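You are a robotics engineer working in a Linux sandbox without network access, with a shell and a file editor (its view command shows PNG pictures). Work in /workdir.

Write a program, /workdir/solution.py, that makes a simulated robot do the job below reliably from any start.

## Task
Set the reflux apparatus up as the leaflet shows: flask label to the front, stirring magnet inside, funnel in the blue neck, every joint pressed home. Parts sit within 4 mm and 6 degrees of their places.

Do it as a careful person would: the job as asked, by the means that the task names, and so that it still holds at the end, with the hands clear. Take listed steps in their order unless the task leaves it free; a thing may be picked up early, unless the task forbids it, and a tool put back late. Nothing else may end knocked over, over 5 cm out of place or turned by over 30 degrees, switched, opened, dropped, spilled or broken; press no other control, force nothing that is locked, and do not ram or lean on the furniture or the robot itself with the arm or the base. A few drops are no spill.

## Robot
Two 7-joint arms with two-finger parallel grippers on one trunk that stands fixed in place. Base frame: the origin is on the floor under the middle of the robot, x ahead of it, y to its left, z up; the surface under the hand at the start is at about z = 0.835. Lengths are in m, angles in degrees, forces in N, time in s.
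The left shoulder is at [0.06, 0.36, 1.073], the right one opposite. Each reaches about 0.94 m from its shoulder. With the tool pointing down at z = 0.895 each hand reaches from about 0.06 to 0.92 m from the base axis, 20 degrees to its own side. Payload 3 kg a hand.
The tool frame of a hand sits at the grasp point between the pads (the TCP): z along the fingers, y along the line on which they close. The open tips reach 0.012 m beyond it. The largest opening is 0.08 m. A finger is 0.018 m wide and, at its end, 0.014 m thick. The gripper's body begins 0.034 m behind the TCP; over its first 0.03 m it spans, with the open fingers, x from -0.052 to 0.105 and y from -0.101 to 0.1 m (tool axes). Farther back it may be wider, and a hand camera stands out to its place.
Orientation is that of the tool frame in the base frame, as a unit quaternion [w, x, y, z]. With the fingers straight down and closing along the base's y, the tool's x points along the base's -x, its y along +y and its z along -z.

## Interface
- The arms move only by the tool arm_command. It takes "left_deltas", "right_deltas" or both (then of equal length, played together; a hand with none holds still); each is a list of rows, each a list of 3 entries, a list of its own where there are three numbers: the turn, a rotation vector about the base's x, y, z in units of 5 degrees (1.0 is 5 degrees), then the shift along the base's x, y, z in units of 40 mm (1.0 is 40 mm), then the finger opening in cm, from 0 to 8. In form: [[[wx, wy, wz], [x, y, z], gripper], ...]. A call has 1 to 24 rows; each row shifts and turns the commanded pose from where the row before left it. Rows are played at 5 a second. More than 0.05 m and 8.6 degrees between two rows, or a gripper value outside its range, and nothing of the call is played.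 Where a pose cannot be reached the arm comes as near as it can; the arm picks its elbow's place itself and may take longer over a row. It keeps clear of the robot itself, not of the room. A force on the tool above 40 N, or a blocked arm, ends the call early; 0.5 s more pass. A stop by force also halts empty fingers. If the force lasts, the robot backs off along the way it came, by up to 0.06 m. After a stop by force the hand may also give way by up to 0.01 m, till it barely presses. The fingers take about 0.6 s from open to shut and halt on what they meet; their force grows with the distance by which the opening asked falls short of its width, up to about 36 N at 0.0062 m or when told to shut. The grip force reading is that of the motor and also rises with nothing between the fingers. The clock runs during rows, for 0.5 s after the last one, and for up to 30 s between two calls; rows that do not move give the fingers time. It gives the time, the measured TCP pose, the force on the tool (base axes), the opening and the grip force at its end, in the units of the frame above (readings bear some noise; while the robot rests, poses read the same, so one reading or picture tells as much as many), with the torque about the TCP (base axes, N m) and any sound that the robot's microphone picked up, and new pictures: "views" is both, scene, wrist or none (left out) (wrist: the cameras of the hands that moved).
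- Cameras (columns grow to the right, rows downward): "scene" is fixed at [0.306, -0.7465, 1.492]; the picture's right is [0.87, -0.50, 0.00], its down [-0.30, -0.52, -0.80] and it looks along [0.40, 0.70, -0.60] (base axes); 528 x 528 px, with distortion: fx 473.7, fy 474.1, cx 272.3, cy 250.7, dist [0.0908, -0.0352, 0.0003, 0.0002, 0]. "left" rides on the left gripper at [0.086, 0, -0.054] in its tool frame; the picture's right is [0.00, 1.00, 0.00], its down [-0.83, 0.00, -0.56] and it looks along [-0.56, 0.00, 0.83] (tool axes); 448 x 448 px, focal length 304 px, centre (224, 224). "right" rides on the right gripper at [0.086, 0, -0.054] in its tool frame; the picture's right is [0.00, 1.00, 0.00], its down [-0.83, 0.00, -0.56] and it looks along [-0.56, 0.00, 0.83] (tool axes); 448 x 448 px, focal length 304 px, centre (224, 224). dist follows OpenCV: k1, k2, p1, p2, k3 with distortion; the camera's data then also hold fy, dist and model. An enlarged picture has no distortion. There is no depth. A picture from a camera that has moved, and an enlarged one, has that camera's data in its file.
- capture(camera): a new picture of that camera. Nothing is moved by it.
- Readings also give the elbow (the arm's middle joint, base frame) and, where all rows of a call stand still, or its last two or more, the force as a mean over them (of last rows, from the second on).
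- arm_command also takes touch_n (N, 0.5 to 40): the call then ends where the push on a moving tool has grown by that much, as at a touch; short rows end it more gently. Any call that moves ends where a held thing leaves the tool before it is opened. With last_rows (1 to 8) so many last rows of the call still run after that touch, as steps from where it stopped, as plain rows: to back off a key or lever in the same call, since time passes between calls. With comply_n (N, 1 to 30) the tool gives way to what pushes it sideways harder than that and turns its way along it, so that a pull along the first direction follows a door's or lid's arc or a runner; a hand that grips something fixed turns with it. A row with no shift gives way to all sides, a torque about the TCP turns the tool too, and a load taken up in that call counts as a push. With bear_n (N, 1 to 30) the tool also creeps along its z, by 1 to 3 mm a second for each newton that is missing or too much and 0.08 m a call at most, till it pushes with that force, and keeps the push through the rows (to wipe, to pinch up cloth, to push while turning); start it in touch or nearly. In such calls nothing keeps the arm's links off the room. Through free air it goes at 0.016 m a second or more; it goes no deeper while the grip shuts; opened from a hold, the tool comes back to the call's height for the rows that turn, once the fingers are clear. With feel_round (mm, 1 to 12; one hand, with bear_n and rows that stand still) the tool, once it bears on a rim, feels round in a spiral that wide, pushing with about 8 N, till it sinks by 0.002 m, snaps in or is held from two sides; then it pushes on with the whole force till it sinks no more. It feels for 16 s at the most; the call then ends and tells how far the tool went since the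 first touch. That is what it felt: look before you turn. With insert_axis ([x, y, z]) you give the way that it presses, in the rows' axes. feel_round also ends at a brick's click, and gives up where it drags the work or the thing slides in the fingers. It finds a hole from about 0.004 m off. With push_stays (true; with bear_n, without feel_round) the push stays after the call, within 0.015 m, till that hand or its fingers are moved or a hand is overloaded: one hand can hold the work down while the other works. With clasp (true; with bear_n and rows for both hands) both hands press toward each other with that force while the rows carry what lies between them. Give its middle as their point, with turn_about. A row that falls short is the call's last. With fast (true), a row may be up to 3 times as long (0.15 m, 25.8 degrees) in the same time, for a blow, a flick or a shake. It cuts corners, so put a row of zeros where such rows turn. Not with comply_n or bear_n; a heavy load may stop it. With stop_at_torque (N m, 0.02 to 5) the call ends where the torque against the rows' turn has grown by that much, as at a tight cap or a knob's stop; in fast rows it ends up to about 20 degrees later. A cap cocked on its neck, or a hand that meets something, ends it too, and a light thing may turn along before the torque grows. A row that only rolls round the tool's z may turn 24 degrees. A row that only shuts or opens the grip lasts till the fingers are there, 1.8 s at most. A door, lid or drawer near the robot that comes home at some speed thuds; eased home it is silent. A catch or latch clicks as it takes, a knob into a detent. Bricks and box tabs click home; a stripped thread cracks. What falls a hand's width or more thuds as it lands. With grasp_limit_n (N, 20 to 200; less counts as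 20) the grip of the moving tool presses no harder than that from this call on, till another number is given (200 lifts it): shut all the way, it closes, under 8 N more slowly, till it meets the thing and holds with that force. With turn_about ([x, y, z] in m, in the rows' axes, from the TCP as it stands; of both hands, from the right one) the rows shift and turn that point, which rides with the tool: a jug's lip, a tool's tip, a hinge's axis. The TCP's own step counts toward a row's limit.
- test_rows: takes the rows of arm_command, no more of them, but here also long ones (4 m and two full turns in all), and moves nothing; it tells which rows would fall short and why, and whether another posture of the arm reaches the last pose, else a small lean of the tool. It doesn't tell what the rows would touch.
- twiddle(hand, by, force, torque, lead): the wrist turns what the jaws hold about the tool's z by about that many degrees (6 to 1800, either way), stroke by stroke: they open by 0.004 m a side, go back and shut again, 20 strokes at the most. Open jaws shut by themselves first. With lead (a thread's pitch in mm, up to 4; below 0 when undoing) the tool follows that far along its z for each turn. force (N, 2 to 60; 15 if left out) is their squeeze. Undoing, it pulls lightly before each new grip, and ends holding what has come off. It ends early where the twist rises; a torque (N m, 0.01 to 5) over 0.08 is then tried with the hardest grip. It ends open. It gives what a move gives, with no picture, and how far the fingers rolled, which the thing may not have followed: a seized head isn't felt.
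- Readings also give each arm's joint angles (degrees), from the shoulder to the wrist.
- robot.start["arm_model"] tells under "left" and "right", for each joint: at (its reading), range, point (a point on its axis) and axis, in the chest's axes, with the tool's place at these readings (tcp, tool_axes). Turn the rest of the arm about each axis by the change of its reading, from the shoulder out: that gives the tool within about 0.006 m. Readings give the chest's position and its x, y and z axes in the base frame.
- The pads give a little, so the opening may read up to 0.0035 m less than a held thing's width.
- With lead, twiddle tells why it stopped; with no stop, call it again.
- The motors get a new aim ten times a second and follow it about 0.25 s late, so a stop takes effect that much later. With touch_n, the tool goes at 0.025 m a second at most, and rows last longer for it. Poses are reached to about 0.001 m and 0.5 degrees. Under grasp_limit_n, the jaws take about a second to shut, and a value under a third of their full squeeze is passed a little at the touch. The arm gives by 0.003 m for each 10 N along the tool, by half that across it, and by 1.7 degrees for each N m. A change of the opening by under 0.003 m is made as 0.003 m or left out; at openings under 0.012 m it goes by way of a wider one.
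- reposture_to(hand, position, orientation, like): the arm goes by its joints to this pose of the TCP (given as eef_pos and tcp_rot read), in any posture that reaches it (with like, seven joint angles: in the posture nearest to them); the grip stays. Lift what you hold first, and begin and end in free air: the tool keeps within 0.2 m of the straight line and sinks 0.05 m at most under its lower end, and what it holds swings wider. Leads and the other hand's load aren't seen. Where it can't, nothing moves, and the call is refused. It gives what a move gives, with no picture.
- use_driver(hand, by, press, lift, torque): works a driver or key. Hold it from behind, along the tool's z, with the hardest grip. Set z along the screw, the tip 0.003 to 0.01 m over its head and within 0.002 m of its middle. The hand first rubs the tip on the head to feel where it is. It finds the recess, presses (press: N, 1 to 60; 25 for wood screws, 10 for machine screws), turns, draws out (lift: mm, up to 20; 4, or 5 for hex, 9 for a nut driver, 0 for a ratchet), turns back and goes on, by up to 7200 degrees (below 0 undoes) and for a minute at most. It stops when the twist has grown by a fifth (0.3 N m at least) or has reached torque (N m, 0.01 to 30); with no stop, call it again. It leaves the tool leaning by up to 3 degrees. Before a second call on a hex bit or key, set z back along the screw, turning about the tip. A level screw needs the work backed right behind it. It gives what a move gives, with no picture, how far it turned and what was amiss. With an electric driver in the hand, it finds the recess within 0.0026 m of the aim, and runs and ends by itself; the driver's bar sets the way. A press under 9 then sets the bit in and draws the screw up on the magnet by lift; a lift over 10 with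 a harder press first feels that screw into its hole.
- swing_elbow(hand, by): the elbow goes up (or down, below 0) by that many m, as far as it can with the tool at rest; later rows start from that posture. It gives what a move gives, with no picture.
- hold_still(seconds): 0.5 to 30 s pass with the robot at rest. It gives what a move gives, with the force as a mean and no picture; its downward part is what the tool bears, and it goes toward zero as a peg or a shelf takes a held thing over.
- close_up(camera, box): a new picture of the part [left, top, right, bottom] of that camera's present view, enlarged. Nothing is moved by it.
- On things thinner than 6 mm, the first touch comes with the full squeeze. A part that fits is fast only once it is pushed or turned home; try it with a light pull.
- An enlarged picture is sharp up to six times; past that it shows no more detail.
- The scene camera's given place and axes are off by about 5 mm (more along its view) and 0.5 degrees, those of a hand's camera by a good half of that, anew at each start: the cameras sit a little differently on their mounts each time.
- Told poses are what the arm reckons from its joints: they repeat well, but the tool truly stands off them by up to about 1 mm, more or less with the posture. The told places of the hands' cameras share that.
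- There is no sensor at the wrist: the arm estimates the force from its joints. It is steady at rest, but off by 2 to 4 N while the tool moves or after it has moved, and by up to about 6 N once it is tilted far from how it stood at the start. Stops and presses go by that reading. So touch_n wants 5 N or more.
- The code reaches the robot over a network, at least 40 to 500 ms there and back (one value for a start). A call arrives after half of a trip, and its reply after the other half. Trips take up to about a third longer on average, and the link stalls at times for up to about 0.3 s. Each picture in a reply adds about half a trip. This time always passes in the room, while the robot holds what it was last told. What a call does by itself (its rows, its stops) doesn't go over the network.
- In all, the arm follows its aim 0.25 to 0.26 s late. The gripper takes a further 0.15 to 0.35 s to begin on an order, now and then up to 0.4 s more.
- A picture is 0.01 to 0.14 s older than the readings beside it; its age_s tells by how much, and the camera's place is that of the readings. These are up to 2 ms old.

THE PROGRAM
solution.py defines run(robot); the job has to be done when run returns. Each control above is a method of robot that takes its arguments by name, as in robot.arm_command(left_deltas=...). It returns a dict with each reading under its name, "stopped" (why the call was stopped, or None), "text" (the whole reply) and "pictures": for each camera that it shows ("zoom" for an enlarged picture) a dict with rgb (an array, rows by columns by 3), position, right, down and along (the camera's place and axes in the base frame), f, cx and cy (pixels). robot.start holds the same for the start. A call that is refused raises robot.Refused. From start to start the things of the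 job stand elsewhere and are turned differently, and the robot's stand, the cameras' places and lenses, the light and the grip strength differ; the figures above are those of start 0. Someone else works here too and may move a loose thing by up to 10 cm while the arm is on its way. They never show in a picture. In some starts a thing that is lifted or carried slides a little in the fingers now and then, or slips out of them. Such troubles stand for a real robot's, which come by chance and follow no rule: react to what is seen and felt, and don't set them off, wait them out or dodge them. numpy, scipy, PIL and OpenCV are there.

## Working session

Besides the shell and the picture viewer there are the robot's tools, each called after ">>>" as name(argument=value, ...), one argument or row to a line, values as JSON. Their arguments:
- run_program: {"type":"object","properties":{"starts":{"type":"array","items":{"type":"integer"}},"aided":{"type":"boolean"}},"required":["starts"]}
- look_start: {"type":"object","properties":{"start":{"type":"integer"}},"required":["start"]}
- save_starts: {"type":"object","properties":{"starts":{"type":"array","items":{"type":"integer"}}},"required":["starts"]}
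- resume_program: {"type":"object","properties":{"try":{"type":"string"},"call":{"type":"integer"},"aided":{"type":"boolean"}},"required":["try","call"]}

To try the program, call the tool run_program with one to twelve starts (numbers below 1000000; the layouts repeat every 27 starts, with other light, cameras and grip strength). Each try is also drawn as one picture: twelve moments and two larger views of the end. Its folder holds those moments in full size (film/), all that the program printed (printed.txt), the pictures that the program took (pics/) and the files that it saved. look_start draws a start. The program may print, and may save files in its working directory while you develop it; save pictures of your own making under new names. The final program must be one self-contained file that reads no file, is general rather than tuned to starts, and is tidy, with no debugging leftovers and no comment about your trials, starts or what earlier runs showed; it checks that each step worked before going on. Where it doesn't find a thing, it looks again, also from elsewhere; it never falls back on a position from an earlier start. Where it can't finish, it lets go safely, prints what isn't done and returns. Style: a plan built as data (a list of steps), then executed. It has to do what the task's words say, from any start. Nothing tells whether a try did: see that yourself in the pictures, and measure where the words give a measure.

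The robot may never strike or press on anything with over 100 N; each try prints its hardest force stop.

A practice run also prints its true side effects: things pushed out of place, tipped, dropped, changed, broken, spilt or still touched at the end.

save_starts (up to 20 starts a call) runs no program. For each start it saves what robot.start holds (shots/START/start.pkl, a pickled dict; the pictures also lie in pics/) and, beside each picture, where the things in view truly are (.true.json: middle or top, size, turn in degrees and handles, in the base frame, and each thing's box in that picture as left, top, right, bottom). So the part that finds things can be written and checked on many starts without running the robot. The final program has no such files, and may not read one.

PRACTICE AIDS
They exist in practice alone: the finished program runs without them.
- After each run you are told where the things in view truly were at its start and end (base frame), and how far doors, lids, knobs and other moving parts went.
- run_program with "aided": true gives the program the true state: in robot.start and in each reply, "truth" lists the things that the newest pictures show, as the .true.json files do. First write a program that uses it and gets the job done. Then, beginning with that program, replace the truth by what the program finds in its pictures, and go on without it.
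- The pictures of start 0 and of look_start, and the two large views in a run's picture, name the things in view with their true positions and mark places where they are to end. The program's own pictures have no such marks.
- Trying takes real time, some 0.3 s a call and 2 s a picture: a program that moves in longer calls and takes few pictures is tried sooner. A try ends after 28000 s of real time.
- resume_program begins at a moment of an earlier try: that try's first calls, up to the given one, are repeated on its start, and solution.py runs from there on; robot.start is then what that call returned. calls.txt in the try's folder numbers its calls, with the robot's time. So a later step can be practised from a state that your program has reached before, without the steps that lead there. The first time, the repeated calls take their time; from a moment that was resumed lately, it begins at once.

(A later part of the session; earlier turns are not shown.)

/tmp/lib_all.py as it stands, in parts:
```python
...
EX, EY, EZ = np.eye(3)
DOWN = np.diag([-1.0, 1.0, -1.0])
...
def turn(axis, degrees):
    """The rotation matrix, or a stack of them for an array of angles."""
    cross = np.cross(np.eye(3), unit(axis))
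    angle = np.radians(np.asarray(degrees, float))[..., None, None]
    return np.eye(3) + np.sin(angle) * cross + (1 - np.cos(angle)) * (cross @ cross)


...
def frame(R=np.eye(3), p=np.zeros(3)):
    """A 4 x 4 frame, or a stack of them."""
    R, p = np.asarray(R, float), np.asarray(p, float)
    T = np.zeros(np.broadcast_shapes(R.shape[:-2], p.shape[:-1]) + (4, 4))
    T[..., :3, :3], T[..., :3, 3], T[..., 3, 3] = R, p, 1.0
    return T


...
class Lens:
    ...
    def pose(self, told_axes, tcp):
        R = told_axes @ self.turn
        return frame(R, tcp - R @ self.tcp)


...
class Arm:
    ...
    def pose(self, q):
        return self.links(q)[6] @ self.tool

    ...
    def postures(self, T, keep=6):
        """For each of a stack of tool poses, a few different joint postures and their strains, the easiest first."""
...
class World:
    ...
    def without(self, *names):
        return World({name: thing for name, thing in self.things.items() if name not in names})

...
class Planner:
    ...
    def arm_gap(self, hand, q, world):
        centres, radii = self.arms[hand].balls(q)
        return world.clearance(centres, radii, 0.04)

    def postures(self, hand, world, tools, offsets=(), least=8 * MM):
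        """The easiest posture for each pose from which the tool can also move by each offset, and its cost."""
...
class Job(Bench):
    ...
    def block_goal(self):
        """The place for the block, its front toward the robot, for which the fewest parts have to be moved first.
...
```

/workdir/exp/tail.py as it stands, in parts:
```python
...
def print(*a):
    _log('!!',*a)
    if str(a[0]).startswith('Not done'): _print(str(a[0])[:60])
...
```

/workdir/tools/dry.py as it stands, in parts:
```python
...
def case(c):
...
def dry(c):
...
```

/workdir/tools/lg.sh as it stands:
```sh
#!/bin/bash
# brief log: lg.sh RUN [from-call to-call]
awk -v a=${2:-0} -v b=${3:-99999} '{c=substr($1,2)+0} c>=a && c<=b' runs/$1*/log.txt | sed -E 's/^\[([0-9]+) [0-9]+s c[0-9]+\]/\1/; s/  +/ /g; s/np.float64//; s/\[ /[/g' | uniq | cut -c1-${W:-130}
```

```bash
cd /workdir; cat > /tmp/t.py <<'E'
exec(open('/workdir/tools/dry.py').read())
j,k=case('034_start4/sub_145.pkl');start=j.world.pose('block');site=j.block_goal()[0]
others=j.world.without('block');P=j.planner;A=P.arms['left']
print(A.shoulder,A.elbow,A.wrist,A.tool[:3,3],np.linalg.norm(A.elbow-A.shoulder),np.linalg.norm(A.wrist-A.elbow),A.low,A.high)
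for lean in (15,22,28,35,42,55,70):
  for ang in (165,180,195):
    out=[]
    for flip in (90,-90):
      for z in (0.035,):
        tool=frame(turn(EZ,ang),start[:3,3])@frame(turn(EZ,flip)@DOWN,(0.056,0,z))
        tool=frame(turn(EZ,ang-180)@turn(EY,-lean)@turn(EZ,180-ang)@tool[:3,:3],tool[:3,3])
        q,c=A.postures(tool[None],4)
        out.append('%s %s gap %s'%(c[0].round(2),q[0,0].round(),P.arm_gap('left',q[0,0],others).round(3)))
    print(lean,ang,tool[:3,2].round(2),' | '.join(out))
E
OMP_NUM_THREADS=1 python3 -W ignore /tmp/t.py
```

```text
[0.06  0.36  1.073] [0.143 0.36  1.389] [0.06  0.36  1.773] [-0.028  0.36   1.98 ] 0.3266388234135634 0.3927386153665056 [-164.  -99. -164.   34. -164.  -33. -209.] [164.  99. 164. 174. 164. 179. 119.]
15 165 [ 0.25 -0.07 -0.97] [inf inf inf inf] [0. 0. 0. 0. 0. 0. 0.] gap 0.04 | [inf inf inf inf] [0. 0. 0. 0. 0. 0. 0.] gap 0.04
15 180 [ 0.26  0.   -0.97] [inf inf inf inf] [0. 0. 0. 0. 0. 0. 0.] gap 0.04 | [inf inf inf inf] [0. 0. 0. 0. 0. 0. 0.] gap 0.04
15 195 [ 0.25  0.07 -0.97] [inf inf inf inf] [0. 0. 0. 0. 0. 0. 0.] gap 0.04 | [inf inf inf inf] [0. 0. 0. 0. 0. 0. 0.] gap 0.04
22 165 [ 0.36 -0.1  -0.93] [0.22 0.3  0.36  inf] [ 17.  69.  -0.  46.  -0.  44. -88.] gap -0.032 | [0.22 0.36 0.4   inf] [17. 69. -0. 46. -0. 44. 92.] gap -0.032
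22 180 [ 0.37  0.   -0.93] [0.58 0.64  inf  inf] [ 20.  72.  -4.  39.  -4.  48. -68.] gap -0.025 | [0.91 1.1   inf  inf] [ 26.  73. -19.  39.  13.  48. 107.] gap -0.021
22 195 [ 0.36  0.1  -0.93] [inf inf inf inf] [0. 0. 0. 0. 0. 0. 0.] gap 0.04 | [inf inf inf inf] [0. 0. 0. 0. 0. 0. 0.] gap 0.04
28 165 [ 0.45 -0.12 -0.88] [0.   0.03 0.05  inf] [ 12.  64.   7.  57. -11.  32. -83.] gap -0.026 | [0.01 0.05 0.3   inf] [17. 64. -1. 57.  0. 31. 92.] gap -0.023
28 180 [ 0.47  0.   -0.88] [0.03 0.07 0.09  inf] [ 20.  66.  -3.  53. -11.  35. -63.] gap -0.027 | [0.25 0.57  inf  inf] [ 34.  70. -31.  52.  26.  37. 102.] gap -0.006
28 195 [ 0.45  0.12 -0.88] [inf inf inf inf] [ 32.  78. -32.  36.  16.  48. -53.] gap 0.006 | [inf inf inf inf] [0. 0. 0. 0. 0. 0. 0.] gap 0.04
35 165 [ 0.55 -0.15 -0.82] [0.   0.01 0.05 1.04] [ 11.  63.   9.  64. -18.  20. -78.] gap -0.013 | [0.01 0.05 0.53  inf] [18. 62. -2. 64.  0. 19. 92.] gap -0.009
35 180 [ 0.57  0.   -0.82] [0.   0.05 0.07 0.61] [ 13.  64.   8.  59. -36.  27. -48.] gap -0.033 | [0.18  inf  inf  inf] [ 41.  72. -39.  59.  38.  27.  97.] gap -0.001
35 195 [ 0.55  0.15 -0.82] [0.12 0.14  inf  inf] [ 26.  69. -12.  50. -18.  36. -38.] gap -0.002 | [inf inf inf inf] [0. 0. 0. 0. 0. 0. 0.] gap 0.04
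42 165 [ 0.65 -0.17 -0.74] [0.   0.01 0.05  inf] [  8.  63.   9.  67. -30.  10. -68.] gap -0.033 | [0.01 0.05  inf  inf] [18. 62. -2. 69.  1.  8. 92.] gap -0.033
42 180 [ 0.67  0.   -0.74] [0.   0.03 0.05 0.26] [ 10.  64.  10.  62. -54.  21. -33.] gap -0.035 | [0.17  inf  inf  inf] [ 43.  71. -38.  63.  38.  17.  97.] gap -0.028
42 195 [ 0.65  0.17 -0.74] [0.02 0.07 0.73  inf] [ 23.  66.  -6.  55. -40.  30. -23.] gap -0.029 | [0.33 1.04  inf  inf] [  15.   67.    9.   53.  -57.   35. -198.] gap -0.027
55 165 [ 0.79 -0.21 -0.57] [0.   0.02 0.15 0.25] [  3.  68.  12.  58. -85.   1. -18.] gap -0.024 | [0.01 0.15 0.33  inf] [21. 66.  1. 65. 46. -9. 47.] gap -0.062
55 180 [ 0.82  0.   -0.57] [0.04 0.07 0.08 0.19] [ 24.  65. -16.  62. -65.   5.  -3.] gap -0.027 | [0.04 0.08 0.09 0.21] [  24.   65.  -16.   62.  -65.    5. -183.] gap -0.027
55 195 [ 0.79  0.21 -0.57] [0.04 0.08 0.15 0.42] [ 27.  66. -14.  58. -61.  23.   2.] gap -0.054 | [0.04 0.08 0.15 0.42] [  27.   66.  -14.   58.  -61.   23. -178.] gap -0.054
70 165 [ 0.91 -0.24 -0.34] [0.68 0.72 0.85 0.89] [ 18.  73.  -0.  66.   5. -28. -93.] gap -0.085 | [0.68 0.85 0.89 1.24] [ 18.  73.  -0.  66.   5. -28.  87.] gap -0.085
70 180 [ 0.94  0.   -0.34] [0.   0.05 0.09 0.42] [  13.   63.    7.   61. -130.   23.   42.] gap -0.037 | [0.   0.05 0.09 0.43] [  13.   63.    7.   61. -130.   23. -138.] gap -0.037
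70 195 [ 0.91  0.24 -0.34] [0.02 0.02 0.1  0.26] [ 25.  66.  -7.  58. -99.  32.  32.] gap -0.053 | [0.02 0.02 0.09 0.26] [  25.   66.   -7.   58.  -99.   32. -148.] gap -0.053
```

View /workdir/runs/034_start4/film/11_333s.png

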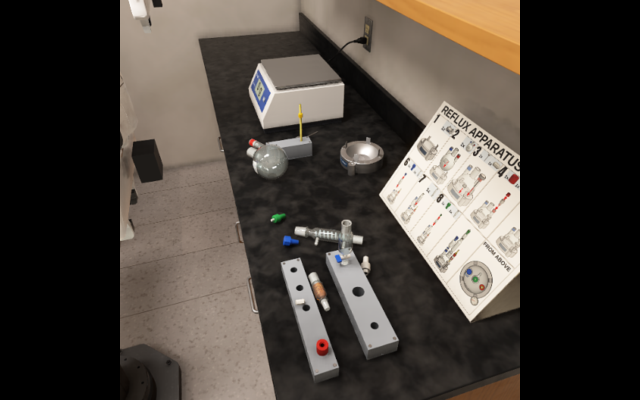

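```bash
cd /workdir; cat runs/*/log.txt | grep HEARD | sed 's/.*HEARD//' | sort | uniq -c; for s in 0 2 12; do echo == $s; W=110 tools/lg.sh 034_start$s | grep -E 'STEP|HEARD|press|!!' | sed 's/ c[0-9]*\]/]/' | cut -c1-70 | tail -n +3; done
```

```text
     51  pop
      1  pop, pop
      1  pop, snap
    123  snap
     17  snap, pop
      1  snap, pop, pop
      2  snap, snap
     10  thud
== 0
156 STEP flask into the block, label to the front
216 HEARD snap
217 pressed snaps 1 pops 0 tip-seat [0.3 -0. -0.1] 0.4d
220 STEP dial thermometer into the block's well
278 STEP stirring magnet into the flask
328 HEARD thud
329 STEP adaptor into the red neck
386 HEARD snap
387 pressed snaps 2 pops 0 tip-seat [-0.1 0. -0.5] 0.2d
390 STEP sleeve onto the adaptor
440 HEARD snap
441 pressed snaps 3 pops 0 tip-seat [0.2 0.8 0.1] 0.4d
444 STEP stem thermometer through the sleeve
472 !! Replan the plan no longer fits
512 HEARD pop
515 HEARD snap
516 pressed snaps 4 pops 1 tip-seat [-0.7 0.6 0.7] 0.3d
551 pressed snaps 4 pops 1 
553 press_again flask True
578 pressed snaps 4 pops 1 
580 press_again adaptor True
609 HEARD pop
609 pressed snaps 4 pops 2 
610 HEARD snap
611 press_again sleeve True
641 pressed snaps 5 pops 2 
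643 press_again flask True
669 pressed snaps 5 pops 2 
671 press_again adaptor True
699 HEARD pop
699 pressed snaps 5 pops 3 
700 HEARD snap
701 press_again sleeve True
733 pressed snaps 6 pops 3 
735 press_again flask True
760 pressed snaps 6 pops 3 
762 press_again adaptor True
791 pressed snaps 6 pops 3 
793 press_again sleeve True
815 HEARD snap
816 pressed snaps 7 pops 3 
817 HEARD pop
818 press_again thermometer True
818 !! Trouble a joint has not been heard to snap home
818 STEP funnel into the blue neck
892 HEARD snap
893 pressed snaps 8 pops 4 tip-seat [1.1 -0.3 -0.3] 0.5d
896 press_again flask False
918 pressed snaps 8 pops 4 
920 press_again funnel True
920 !! Trouble a joint has not been heard to snap home
920 STEP stopper into the funnel
978 HEARD snap, pop
979 pressed snaps 9 pops 5 tip-seat [0.7 0. -0.4] 0.1d
982 press_again flask False
1009 pressed snaps 9 pops 5 
1011 press_again funnel True
1035 pressed snaps 9 pops 5 
1037 press_again stopper True
1037 !! Trouble a joint has not been heard to snap home
1037 STEP condenser into the middle neck
1134 HEARD snap
1137 HEARD snap
1146 pressed snaps 11 pops 5 tip-seat [0.7 1.3 -5.2] 0.5d
1149 press_again flask False
1177 pressed snaps 11 pops 5 
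1179 press_again condenser True
1200 pressed snaps 11 pops 5 
1202 press_again condenser True
1202 !! Trouble a joint has not been heard to snap home
1202 STEP drying tube onto the condenser
1279 HEARD snap
1288 HEARD pop
1288 pressed snaps 12 pops 6 tip-seat [1.1 0.7 -0.3] 0.3d
1291 press_again flask False
1320 HEARD snap
1325 pressed snaps 13 pops 6 
1327 press_again condenser True
1346 pressed snaps 13 pops 6 
1348 press_again condenser True
1372 HEARD pop
1373 pressed snaps 13 pops 7 
1375 press_again drying tube True
1375 press_again flask False
1398 HEARD snap
1404 pressed snaps 14 pops 7 
1406 press_again condenser True
1425 pressed snaps 14 pops 7 
1427 press_again condenser True
1450 HEARD pop
1451 pressed snaps 14 pops 8 
1453 press_again drying tube True
1453 press_again flask False
1476 HEARD snap
1482 pressed snaps 15 pops 8 
1484 press_again condenser True
1503 pressed snaps 15 pops 8 
1505 press_again condenser True
1526 HEARD pop
1527 pressed snaps 15 pops 9 
1529 press_again drying tube True
1529 !! Trouble a joint has not been heard to snap home
1529 STEP bung into the drying tube
1577 HEARD snap
1586 pressed snaps 16 pops 9 tip-seat [0. -0.7 -2.9] 0.3d
1589 press_again flask False
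1609 HEARD snap
1615 pressed snaps 17 pops 9 
1617 press_again condenser True
1622 HEARD pop
1630 HEARD snap
1637 pressed snaps 18 pops 10 
1639 press_again condenser True
1639 press_again flask False
1658 pressed snaps 18 pops 10 
1660 press_again condenser True
1665 HEARD pop
1673 HEARD snap
1679 pressed snaps 19 pops 11 
1681 press_again condenser True
1681 press_again flask False
1701 pressed snaps 19 pops 11 
1703 press_again condenser True
1722 pressed snaps 19 pops 11 
1724 press_again condenser True
1745 HEARD pop
1746 pressed snaps 19 pops 12 
1748 press_again drying tube True
1748 press_again flask False
1763 HEARD snap
1775 pressed snaps 20 pops 12 
1777 press_again condenser True
1797 pressed snaps 20 pops 12 
1799 press_again condenser True
1821 HEARD pop
1822 pressed snaps 20 pops 13 
1824 press_again drying tube True
1824 !! Trouble a joint has not been heard to snap home
1824 STEP every joint pressed home
1824 press_again flask False
1846 HEARD snap
1851 pressed snaps 21 pops 13 
1853 press_again condenser True
1866 HEARD snap
1867 pressed snaps 22 pops 13 
1869 press_again adaptor True
== 2
142 STEP flask into the block, label to the front
219 HEARD snap
220 pressed snaps 1 pops 0 tip-seat [0.1 0.5 -0.1] 0.4d
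223 STEP dial thermometer into the block's well
333 STEP stirring magnet into the flask
416 HEARD thud
417 STEP adaptor into the red neck
504 HEARD snap
505 pressed snaps 2 pops 0 tip-seat [0. 0.7 -0.1] 0.3d
508 STEP sleeve onto the adaptor
559 HEARD snap
560 pressed snaps 3 pops 0 tip-seat [0.6 0.2 0.3] 0.4d
563 STEP stem thermometer through the sleeve
630 HEARD snap, pop
631 HEARD pop, snap
631 pressed snaps 5 pops 2 tip-seat [-0. -0.2 -0.5] 0.1d
660 HEARD snap
661 pressed snaps 6 pops 2 
663 press_again flask True
663 STEP funnel into the blue neck
737 HEARD snap
738 pressed snaps 7 pops 2 tip-seat [-0.2 -1.1 0.4] 0.4d
741 STEP stopper into the funnel
758 !! Replan the plan no longer fits
764 !! Replan the plan no longer fits
810 !! Trouble something is in the way at the stopper
898 HEARD snap, pop
899 pressed snaps 8 pops 3 tip-seat [-0. 0.1 -0.9] 0.1d
902 press_again flask False
928 pressed snaps 8 pops 3 
930 press_again funnel True
957 pressed snaps 8 pops 3 
959 press_again stopper True
959 !! Trouble a joint has not been heard to snap home
959 STEP condenser into the middle neck
1017 HEARD snap
1020 HEARD snap
1021 pressed snaps 10 pops 3 tip-seat [0.4 -0.3 -0.4] 0.4d
1024 STEP drying tube onto the condenser
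1088 HEARD snap
1089 pressed snaps 11 pops 3 tip-seat [0.4 0.2 0.1] 0.2d
1092 STEP bung into the drying tube
1118 !! Replan the plan no longer fits
1140 !! NoWay reposture_to was refused (it found no way there; nothing
1140 !! NoWay the left hand finds no free way
1140 !! NoWay reposture_to was refused (it found no way there; nothing
1170 !! NoWay the left hand finds no free way
1176 HEARD pop
1183 HEARD snap
1184 pressed snaps 12 pops 4 tip-seat [0.2 0.4 0. ] 0.3d
1187 press_again flask False
1221 HEARD snap
1222 pressed snaps 13 pops 4 
1224 press_again condenser True
1224 STEP every joint pressed home
== 12
151 STEP flask into the block, label to the front
207 HEARD snap
208 pressed snaps 1 pops 0 tip-seat [0.5 0.2 0. ] 0.2d
211 STEP dial thermometer into the block's well
277 STEP stirring magnet into the flask
318 HEARD thud
319 STEP adaptor into the red neck
386 HEARD snap
387 pressed snaps 2 pops 0 tip-seat [0. 0.4 -0.5] 0.1d
390 STEP sleeve onto the adaptor
445 HEARD snap
446 pressed snaps 3 pops 0 tip-seat [-0.1 -0.3 -0.7] 0.4d
449 STEP stem thermometer through the sleeve
522 HEARD pop
523 pressed snaps 3 pops 1 tip-seat [-0. -0.7 0.6] 0.1d
524 !! Trouble the thermometer does not snap home
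568 HEARD snap, pop
569 HEARD snap
569 pressed snaps 5 pops 2 tip-seat [-1.6 -0.1 -1.2] 0.2d
592 HEARD snap
593 pressed snaps 6 pops 2 
595 press_again flask True
595 STEP funnel into the blue neck
687 HEARD snap
688 pressed snaps 7 pops 2 tip-seat [0.5 -0.3 0.5] 0.3d
691 STEP stopper into the funnel
747 HEARD snap, pop
748 pressed snaps 8 pops 3 tip-seat [0.1 0.4 -0.4] 0.1d
751 press_again flask False
776 pressed snaps 8 pops 3 
778 press_again funnel True
805 pressed snaps 8 pops 3 
807 press_again stopper True
807 !! Trouble a joint has not been heard to snap home
807 STEP condenser into the middle neck
859 HEARD snap
860 HEARD snap
861 pressed snaps 10 pops 3 tip-seat [0.8 1.2 -0.8] 0.6d
864 STEP drying tube onto the condenser
927 HEARD snap, pop
928 pressed snaps 11 pops 4 tip-seat [-0.5 0.7 -0.1] 0.2d
931 press_again flask False
953 HEARD snap
954 pressed snaps 12 pops 4 
956 press_again condenser True
956 STEP bung into the drying tube
1003 HEARD snap, pop
1004 pressed snaps 13 pops 5 tip-seat [0.9 -0. -0.5] 0.4d
1007 press_again flask False
1028 HEARD snap
1029 pressed snaps 14 pops 5 
1031 press_again condenser True
1031 STEP every joint pressed home
```

```bash
cd /workdir; for d in runs/034_start* runs/027_start* runs/033* runs/029* runs/028*; do echo $d $(tail -1 $d/log.txt) pics $(ls $d/pics | grep -c png); done; nproc; free -m; ps aux --sort=-%cpu | head -5
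```

```text
runs/034_start0 [1875 2798s c474] END real 3973s pics 155
runs/034_start11 [775 1541s c333] END real 2749s pics 129
runs/034_start12 [1041 1658s c380] END real 2596s pics 169
runs/034_start2 [1230 1944s c518] END real 2941s pics 188
runs/034_start4 [150 333s c308] END real 1111s pics 41
runs/034_start8 [419 883s c496] END real 1810s pics 91
runs/027_start0 [837 1093s c151] END real 1102s pics 131
runs/027_start11 [2724 4648s c359] END real 4176s pics 171
runs/027_start2 [500 807s c200] END real 757s pics 97
runs/027_start9 [2432 3671s c320] END real 3494s pics 164
runs/033_start11 [532 846s c2] fl[ 0 0 68] t0 ad[ 0 -38 125] t0 sl[ 0 -38 151] t3 th[138 331 82] t1 pics 1
runs/029_start0 [606 794s c3] fl[ 0 0 76] t1 ad[ 1 -38 133] t1 sl[ 1 -38 158] t1 th[ 0 -38 125] t1 pics 20
runs/028_start0 [569 760s c3] fl[ 0 0 68] t0 ad[ 0 -38 125] t0 sl[ 0 -38 149] t0 th[ 0 -37 198] t1 pics 12
2
               total        used        free      shared  buff/cache   available
Mem:            3984         325        3560          13         335        3659
Swap:              0           0           0
USER       PID %CPU %MEM    VSZ   RSS TTY      STAT START   TIME COMMAND
agent     8418  4.1  0.0   5880  3136 ?        S    06:51   0:00 bash /dev/fd/3
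root      4963  0.8  0.0      0     0 ?        I    02:27   2:11 [kdamond.0]
root         1  0.5  0.3  67512 14652 ?        S<Ll Dec25   2:38 /process_api --firecracker-init --addr 0.0.0.0:2024 --max-ws-buffer-size 32768 --block-local-connections --log-vsock-port 5002 --control-vsock-port 5001 --listen-vsock-port 2024 --tcp-readiness-only --auth-required
```

```bash
cd /workdir; W=170 tools/lg.sh 034_start0 500 520; W=170 tools/lg.sh 034_start0 598 612;  W=170 tools/lg.sh 034_start0 803 818; W=170 tools/lg.sh 034_start0 1268 1290; W=170 tools/lg.sh 034_start0 1360 1375
```

```text
503 host sleeve q0.80 [0.8 0.77 0.81 0.81] [-0.4 -1.2 0.2] 0.0d
504 held thermometer q0.68 tip [-1.8 -0.4 0.9] 11.2d w5.4 err[0 0 0]
505 lined left tilt14 cost0.05 keyNone open27
508 sunk tip-seat [-0.4 0.1 130.1] 0.2d w5.4
509 gw 40.0 tip-seat [-0.4 -0.1 90.1] 0.2d dF [-1.5 -0.1 0.1] F [0.6 2.3 0.6] M [-0.17 0.13 -0.17] w5.4
510 gw 40.0 tip-seat [-0.2 -0.2 50.3] 0.3d dF [-2. 0.6 -0.1] F [0.1 3. 0.4] M [-0.23 -0.01 -0.12] w5.4
511 gw 40.0 tip-seat [-0.3 0.3 10.9] 0.3d dF [0.1 1.4 0.8] F [2.2 3.8 1.3] M [-0.15 -0.03 -0.14] w5.4
512 HEARD pop
512 gw 9.9 tip-seat [-1.3 -0.6 0.7] 0.2d dF [0.1 0.1 -0.1] F [2.2 2.5 0.4] M [-0.2 0.16 -0.24] w5.4
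512 inserted tip-seat [-1.3 -0.6 0.7] 0.2d
513 gw 2.0 tip-seat [-0.8 -0.6 0.6] 0.2d dF [-0. 0.6 -0.1] F [2. 2.6 2.8] M [-0.22 0.17 -0.23] w5.4
514 gw 2.0 tip-seat [-0.7 -0.5 0.6] 0.2d dF [-0.5 1.3 1.3] F [1.5 3. 5.6] M [-0.22 0.2 -0.23] w5.4
515 HEARD snap
515 gw 2.0 tip-seat [0.3 -0.3 0.5] 0.5d dF [1.1 1.3 1.9] F [3.1 2.6 7.9] M [-0.18 0.21 -0.25] w5.4
516 pressed snaps 4 pops 1 tip-seat [-0.7 0.6 0.7] 0.3d
598 gw 1.3 [736.9 -36.9 997.3] dF [0.9 -0.4 3. ] F [1.2 -0.4 10.8] M [0.02 0.05 -0.46] w20.1
599 gw 1.3 [736.9 -36.9 997.2] dF [-1.6 1.6 4.1] F [-1.3 1.4 12.8] M [0.04 0.1 -0.44] w20.1
600 gw 1.3 [736.8 -36.9 997.2] dF [-0.1 1. 4.6] F [0.2 0.5 14.5] M [0.02 0.08 -0.46] w20.1
601 gw 1.3 [736.8 -36.9 997.2] dF [-0.4 1.4 6.7] F [-0.1 0.6 17.6] M [0. 0.13 -0.47] w20.1
602 gw 1.3 [736.8 -36.9 997.1] dF [0.1 1.5 6. ] F [0.4 0.3 18.8] M [0.01 0.06 -0.45] w20.1
603 gw 1.3 [736.8 -36.9 997.1] dF [-0.8 0.7 6.8] F [-0.6 -0.7 20.3] M [-0.01 0.06 -0.44] w20.1
604 gw 1.3 [736.8 -36.8 997. ] dF [1. -0.2 8.9] F [1.2 -1.8 23.3] M [0.01 0.04 -0.45] w20.1
605 gw 1.3 [736.8 -36.6 996.7] dF [-1.6 2. 8.8] F [-1.4 -0.1 25. ] M [0.02 0.04 -0.44] w20.1
606 gw 1.3 [736.7 -36.5 995.4] dF [0.9 0. 7.9] F [1.1 -2.3 25.1] M [0.08 0.01 -0.35] w20.1
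607 gw 1.3 [736.7 -36.4 994.4] dF [1.4 -0.1 8.2] F [1.6 -2.4 25.5] M [0.09 0.04 -0.3 ] w20.1
608 gw 1.3 [736.7 -36.6 993.5] dF [-1.4 1.6 9.8] F [-1.2 -0.8 27.3] M [0.13 0.07 -0.24] w20.1
609 HEARD pop
609 pressed snaps 4 pops 2 
610 HEARD snap
611 press_again sleeve True
809 gw 2.0 [739.6 -37.8 1030.1] dF [-0.2 1.2 0.6] F [0.3 1.3 4.2] M [-0.01 0.26 0.06] w5.4
810 gw 2.0 [740. -37.4 1030. ] dF [-0.3 0.7 1.3] F [0.2 0.5 6.7] M [0. 0.31 0.05] w5.4
811 gw 2.0 [740. -37.4 1030. ] dF [-0.7 0.7 2.8] F [-0.2 0.2 9.7] M [0.01 0.32 0.06] w5.4
812 gw 2.0 [739.7 -37.3 1029.9] dF [0.5 0.9 4.3] F [1. 0. 13.] M [0. 0.26 0.06] w5.4
813 gw 1.3 [740. -37.1 1029.9] dF [-2.5 0. 3.7] F [-2. -1.3 14.4] M [-0.07 0.41 0.02] w5.4
814 gw 1.3 [739.7 -37. 1029.8] dF [0.4 1.3 4.7] F [0.9 -0.2 16.3] M [-0.05 0.35 0.02] w5.4
815 HEARD snap
815 gw 1.3 [739.5 -37.3 1028.7] dF [-3.2 -0.6 5.1] F [-2.7 -2.3 17.8] M [-0.01 0.42 0.06] w5.4
816 pressed snaps 7 pops 3 
817 HEARD pop
818 press_again thermometer True
818 !! Trouble a joint has not been heard to snap home
818 STEP funnel into the blue neck
818 take funnel left tilt60 cost0.14 key(False, 21, (345.0)) open50
1270 sunk tip-seat [-0.1 0.2 23.2] 0.3d w22.4
1271 gw 17.2 tip-seat [0.5 -0.1 5.9] 0.2d dF [0.2 -0.6 1.2] F [3.7 0.5 -0.1] M [-0.1 0.08 0.04] w22.4
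1272 gw 4.9 tip-seat [0.6 -0.1 1.5] 0.2d dF [0.4 -0.5 0.6] F [3.9 0.6 -0.7] M [-0.09 -0.01 0.09] w22.4
1272 inserted tip-seat [0.6 -0.1 1.5] 0.2d
1273 gw 2.0 tip-seat [0.7 -0.2 1.1] 0.4d dF [0.3 -0.2 4.1] F [3.8 0.9 2.8] M [-0.08 -0.04 0.05] w22.4
1274 gw 2.0 tip-seat [0.8 -0.1 1.1] 0.6d dF [0.3 -0. 6.9] F [3.8 1.1 5.6] M [-0.07 -0.04 0.03] w22.4
1275 gw 2.0 tip-seat [0.7 -0.2 1. ] 0.3d dF [0.5 -0.2 9.6] F [4. 0.9 8.3] M [-0.07 -0.11 0.07] w22.4
1276 gw 1.3 tip-seat [0.8 -0.2 1. ] 0.4d dF [-0. -0.2 11.3] F [3.5 0.9 10. ] M [-0.07 -0.09 0.06] w22.4
1277 gw 1.3 tip-seat [0.8 -0.3 1. ] 0.4d dF [-0. -0.2 12.5] F [3.5 0.9 11.2] M [-0.08 -0.11 0.06] w22.4
1278 gw 1.3 tip-seat [0.7 -0.5 0.9] 0.7d dF [-0. -0.3 15.8] F [3.5 0.8 14.5] M [-0.07 -0.1 0.09] w22.4
1279 HEARD snap
1279 gw 1.3 tip-seat [0.4 0.1 -0.1] 0.5d dF [0.6 0.5 14.8] F [4.1 1.6 13.5] M [-0.05 -0.14 -0.01] w22.4
1280 gw 1.3 tip-seat [0.6 0.1 -0.1] 0.5d dF [-0.2 0.4 16.6] F [3.3 1.5 15.3] M [-0.05 -0.12 0.01] w22.4
1281 gw 1.3 tip-seat [0.6 0.1 -0.1] 0.6d dF [0.9 -0.2 18.8] F [4.4 0.9 17.5] M [-0.06 -0.09 0.03] w22.4
1282 gw 1.3 tip-seat [0.8 0.1 -0. ] 0.7d dF [-1.1 -0. 21.7] F [2.4 1.1 20.4] M [-0.06 -0.04 0.03] w22.4
1283 gw 1.3 tip-seat [0.8 0.1 -0. ] 0.8d dF [0.4 -0. 23.6] F [3.9 1.1 22.3] M [-0.06 -0.06 0.02] w22.4
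1284 gw 1.3 tip-seat [1. 0.1 -0.1] 0.9d dF [-1.5 0.1 25. ] F [2. 1.2 23.7] M [-0.09 0.06 0.01] w22.4
1285 gw 1.3 tip-seat [0.9 0. -0.1] 0.9d dF [0.1 -0.2 27.4] F [3.6 0.9 26.1] M [-0.07 -0.07 0.01] w22.4
1286 gw 1.3 tip-seat [1.1 0. -0.1] 1.1d dF [0.1 -0.2 29.1] F [3.6 0.9 27.8] M [-0.07 -0.05 -0.01] w22.4
1287 gw 1.3 tip-seat [1.1 0.1 -0.2] 1.2d dF [-0.1 -0.2 30.7] F [3.4 0.9 29.4] M [-0.08 -0.07 -0.02] w22.4
1288 HEARD pop
1288 pressed snaps 12 pops 6 tip-seat [1.1 0.7 -0.3] 0.3d
1364 gw 2.0 [738.3 0.9 1147. ] dF [0.4 0.4 3. ] F [1.7 -0.2 1.7] M [0.12 0.04 -0.26] w22.8
1365 gw 2.0 [738.1 0.9 1147. ] dF [1. 0.4 6.3] F [2.3 -0.2 5. ] M [0.14 0.11 -0.28] w22.8
1366 gw 2.0 [738.1 1. 1147. ] dF [0.7 -0.6 9.4] F [2. -1.2 8.1] M [0.15 0.16 -0.27] w22.8
1367 gw 1.3 [738.1 1. 1147. ] dF [0.9 -0.8 10.8] F [2.2 -1.4 9.5] M [0.18 0.16 -0.25] w22.8
1368 gw 1.3 [738.3 0.8 1147. ] dF [-0.2 1.4 12.4] F [1.1 0.8 11.1] M [0.2 0.2 -0.23] w22.8
1369 gw 1.3 [738.1 1. 1147. ] dF [1.8 -0.7 13.7] F [3.1 -1.3 12.4] M [0.18 0.12 -0.21] w22.8
1370 gw 1.3 [738.3 0.9 1147. ] dF [-0.7 0.8 16.8] F [0.6 0.2 15.5] M [0.24 0.18 -0.22] w22.8
1371 gw 1.3 [738.3 0.9 1147. ] dF [-0.7 0.9 18.3] F [0.6 0.3 17. ] M [0.27 0.19 -0.22] w22.8
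1372 HEARD pop
1372 gw 1.3 [738. 1.1 1146.9] dF [2.4 0.1 20.1] F [3.7 -0.5 18.8] M [0.21 0.15 -0.23] w22.8
1373 pressed snaps 13 pops 7 
1375 press_again drying tube True
1375 press_again flask False
```

```bash
cd /workdir; W=150 tools/lg.sh 034_start12 277 372 | grep -v gw; ls runs/034_start12/ov | awk -F_ '$1>300 && $1<380'; cat tools/ov.py
```

```text
277 STEP stirring magnet into the flask
277 take magnet right tilt1 cost1.19 key(False, 17, 0) open30
288 refit magnet q0.79 0.3mm 1.0d err[0 -2 0]
290 refit magnet q0.79 1.1mm 0.7d err[0 -2 -1]
292 refit magnet q0.52 0.5mm 1.0d err[0 -2 0]
292 refit magnet q0.37 3.6mm 1.3d err[0 -5 1]
295 held magnet q0.90 tip [-0.2 -0.2 0.3] 1.0d w8.7 err[0 -2 0]
311 host flask q0.78 [0.79 0.65 0.81 0.75] [-0.5 0.3 0.2] 0.3d
312 held magnet q0.66 tip [-1.4 -0.6 0.6] 1.3d w8.7 err[0 -1 0]
313 lined right tilt1 cost0.08 keyNone open31
316 sunk tip-seat [-0.2 0.2 2.2] 0.1d w8.7
316 inserted tip-seat [-0.2 0.2 2.2] 0.1d
318 HEARD thud
319 STEP adaptor into the red neck
319 take adaptor right tilt31 cost0.30 key(False, 70, 0) open41
329 refit adaptor q0.98 0.5mm 0.6d err[1 -1 1]
329 refit adaptor q0.37 0.5mm 1.7d err[1 -1 1]
331 refit adaptor q0.97 0.1mm 0.1d err[1 -1 1]
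331 refit adaptor q0.38 0.3mm 1.6d err[1 -1 1]
333 refit adaptor q0.93 0.6mm 0.6d err[1 -1 1]
333 refit adaptor q0.42 0.5mm 1.5d err[1 -1 1]
336 held adaptor q0.81 tip [-0.1 0.2 1.7] 4.0d w18.6 err[1 -1 1]
359 host flask q0.75 [0.74 0.79 0.74 0.79] [0.1 -0.2 -0.5] 0.0d
360 held adaptor q0.74 tip [-1.7 3.9 -0.1] 3.7d w18.6 err[0 0 0]
371 host flask q0.76 [0.75 0.8 0.74 0.8 ] [0.1 0.1 0.1] 0.0d
372 held adaptor q0.76 tip [0.2 -0.1 -0.6] 0.1d w18.6 err[0 1 -1]
0311_host_flask.jpg
0312_held_magnet.jpg
0329_refit_adaptor_0.37.jpg
0329_refit_adaptor_0.98.jpg
0331_refit_adaptor_0.38.jpg
0331_refit_adaptor_0.97.jpg
0333_refit_adaptor_0.42.jpg
0333_refit_adaptor_0.93.jpg
0336_held_adaptor.jpg
0359_host_flask.jpg
0360_held_adaptor.jpg
0371_host_flask.jpg
0372_held_adaptor.jpg
import sys,glob,cv2,os,numpy as np
# ov.py [-s size] RUN:pat ...   (pat = call number, optionally followed by text)
a=sys.argv[1:];size=300
if a[0]=='-s': size=int(a[1]);a=a[2:]
if os.path.exists('/tmp/m.png'): os.remove('/tmp/m.png')
ims=[]
for x in a:
    if ':' in x: run,x=x.split(':')
    n=''.join(c for c in x if c.isdigit());t=x[len(n):]
    fs=[f for f in sorted(glob.glob(f'/workdir/runs/{run.replace("s","_start")}/ov/*{t}*')) if int(os.path.basename(f)[:4])<=int(n)]
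    f=fs[-1];im=cv2.imread(f);h=im.shape[0]
    for k in range(im.shape[1]//h):
        t=cv2.resize(im[:,k*h:(k+1)*h],(size,size),interpolation=cv2.INTER_AREA);cv2.putText(t,os.path.basename(f)[:-4],(3,12),0,0.42,(255,255,0),1);ims.append(t)
c=min(len(ims),1250//size);ims+=[ims[0]*0]*(-len(ims)%c)
cv2.imwrite('/tmp/m.png',np.vstack([np.hstack(ims[i:i+c]) for i in range(0,len(ims),c)]))
```

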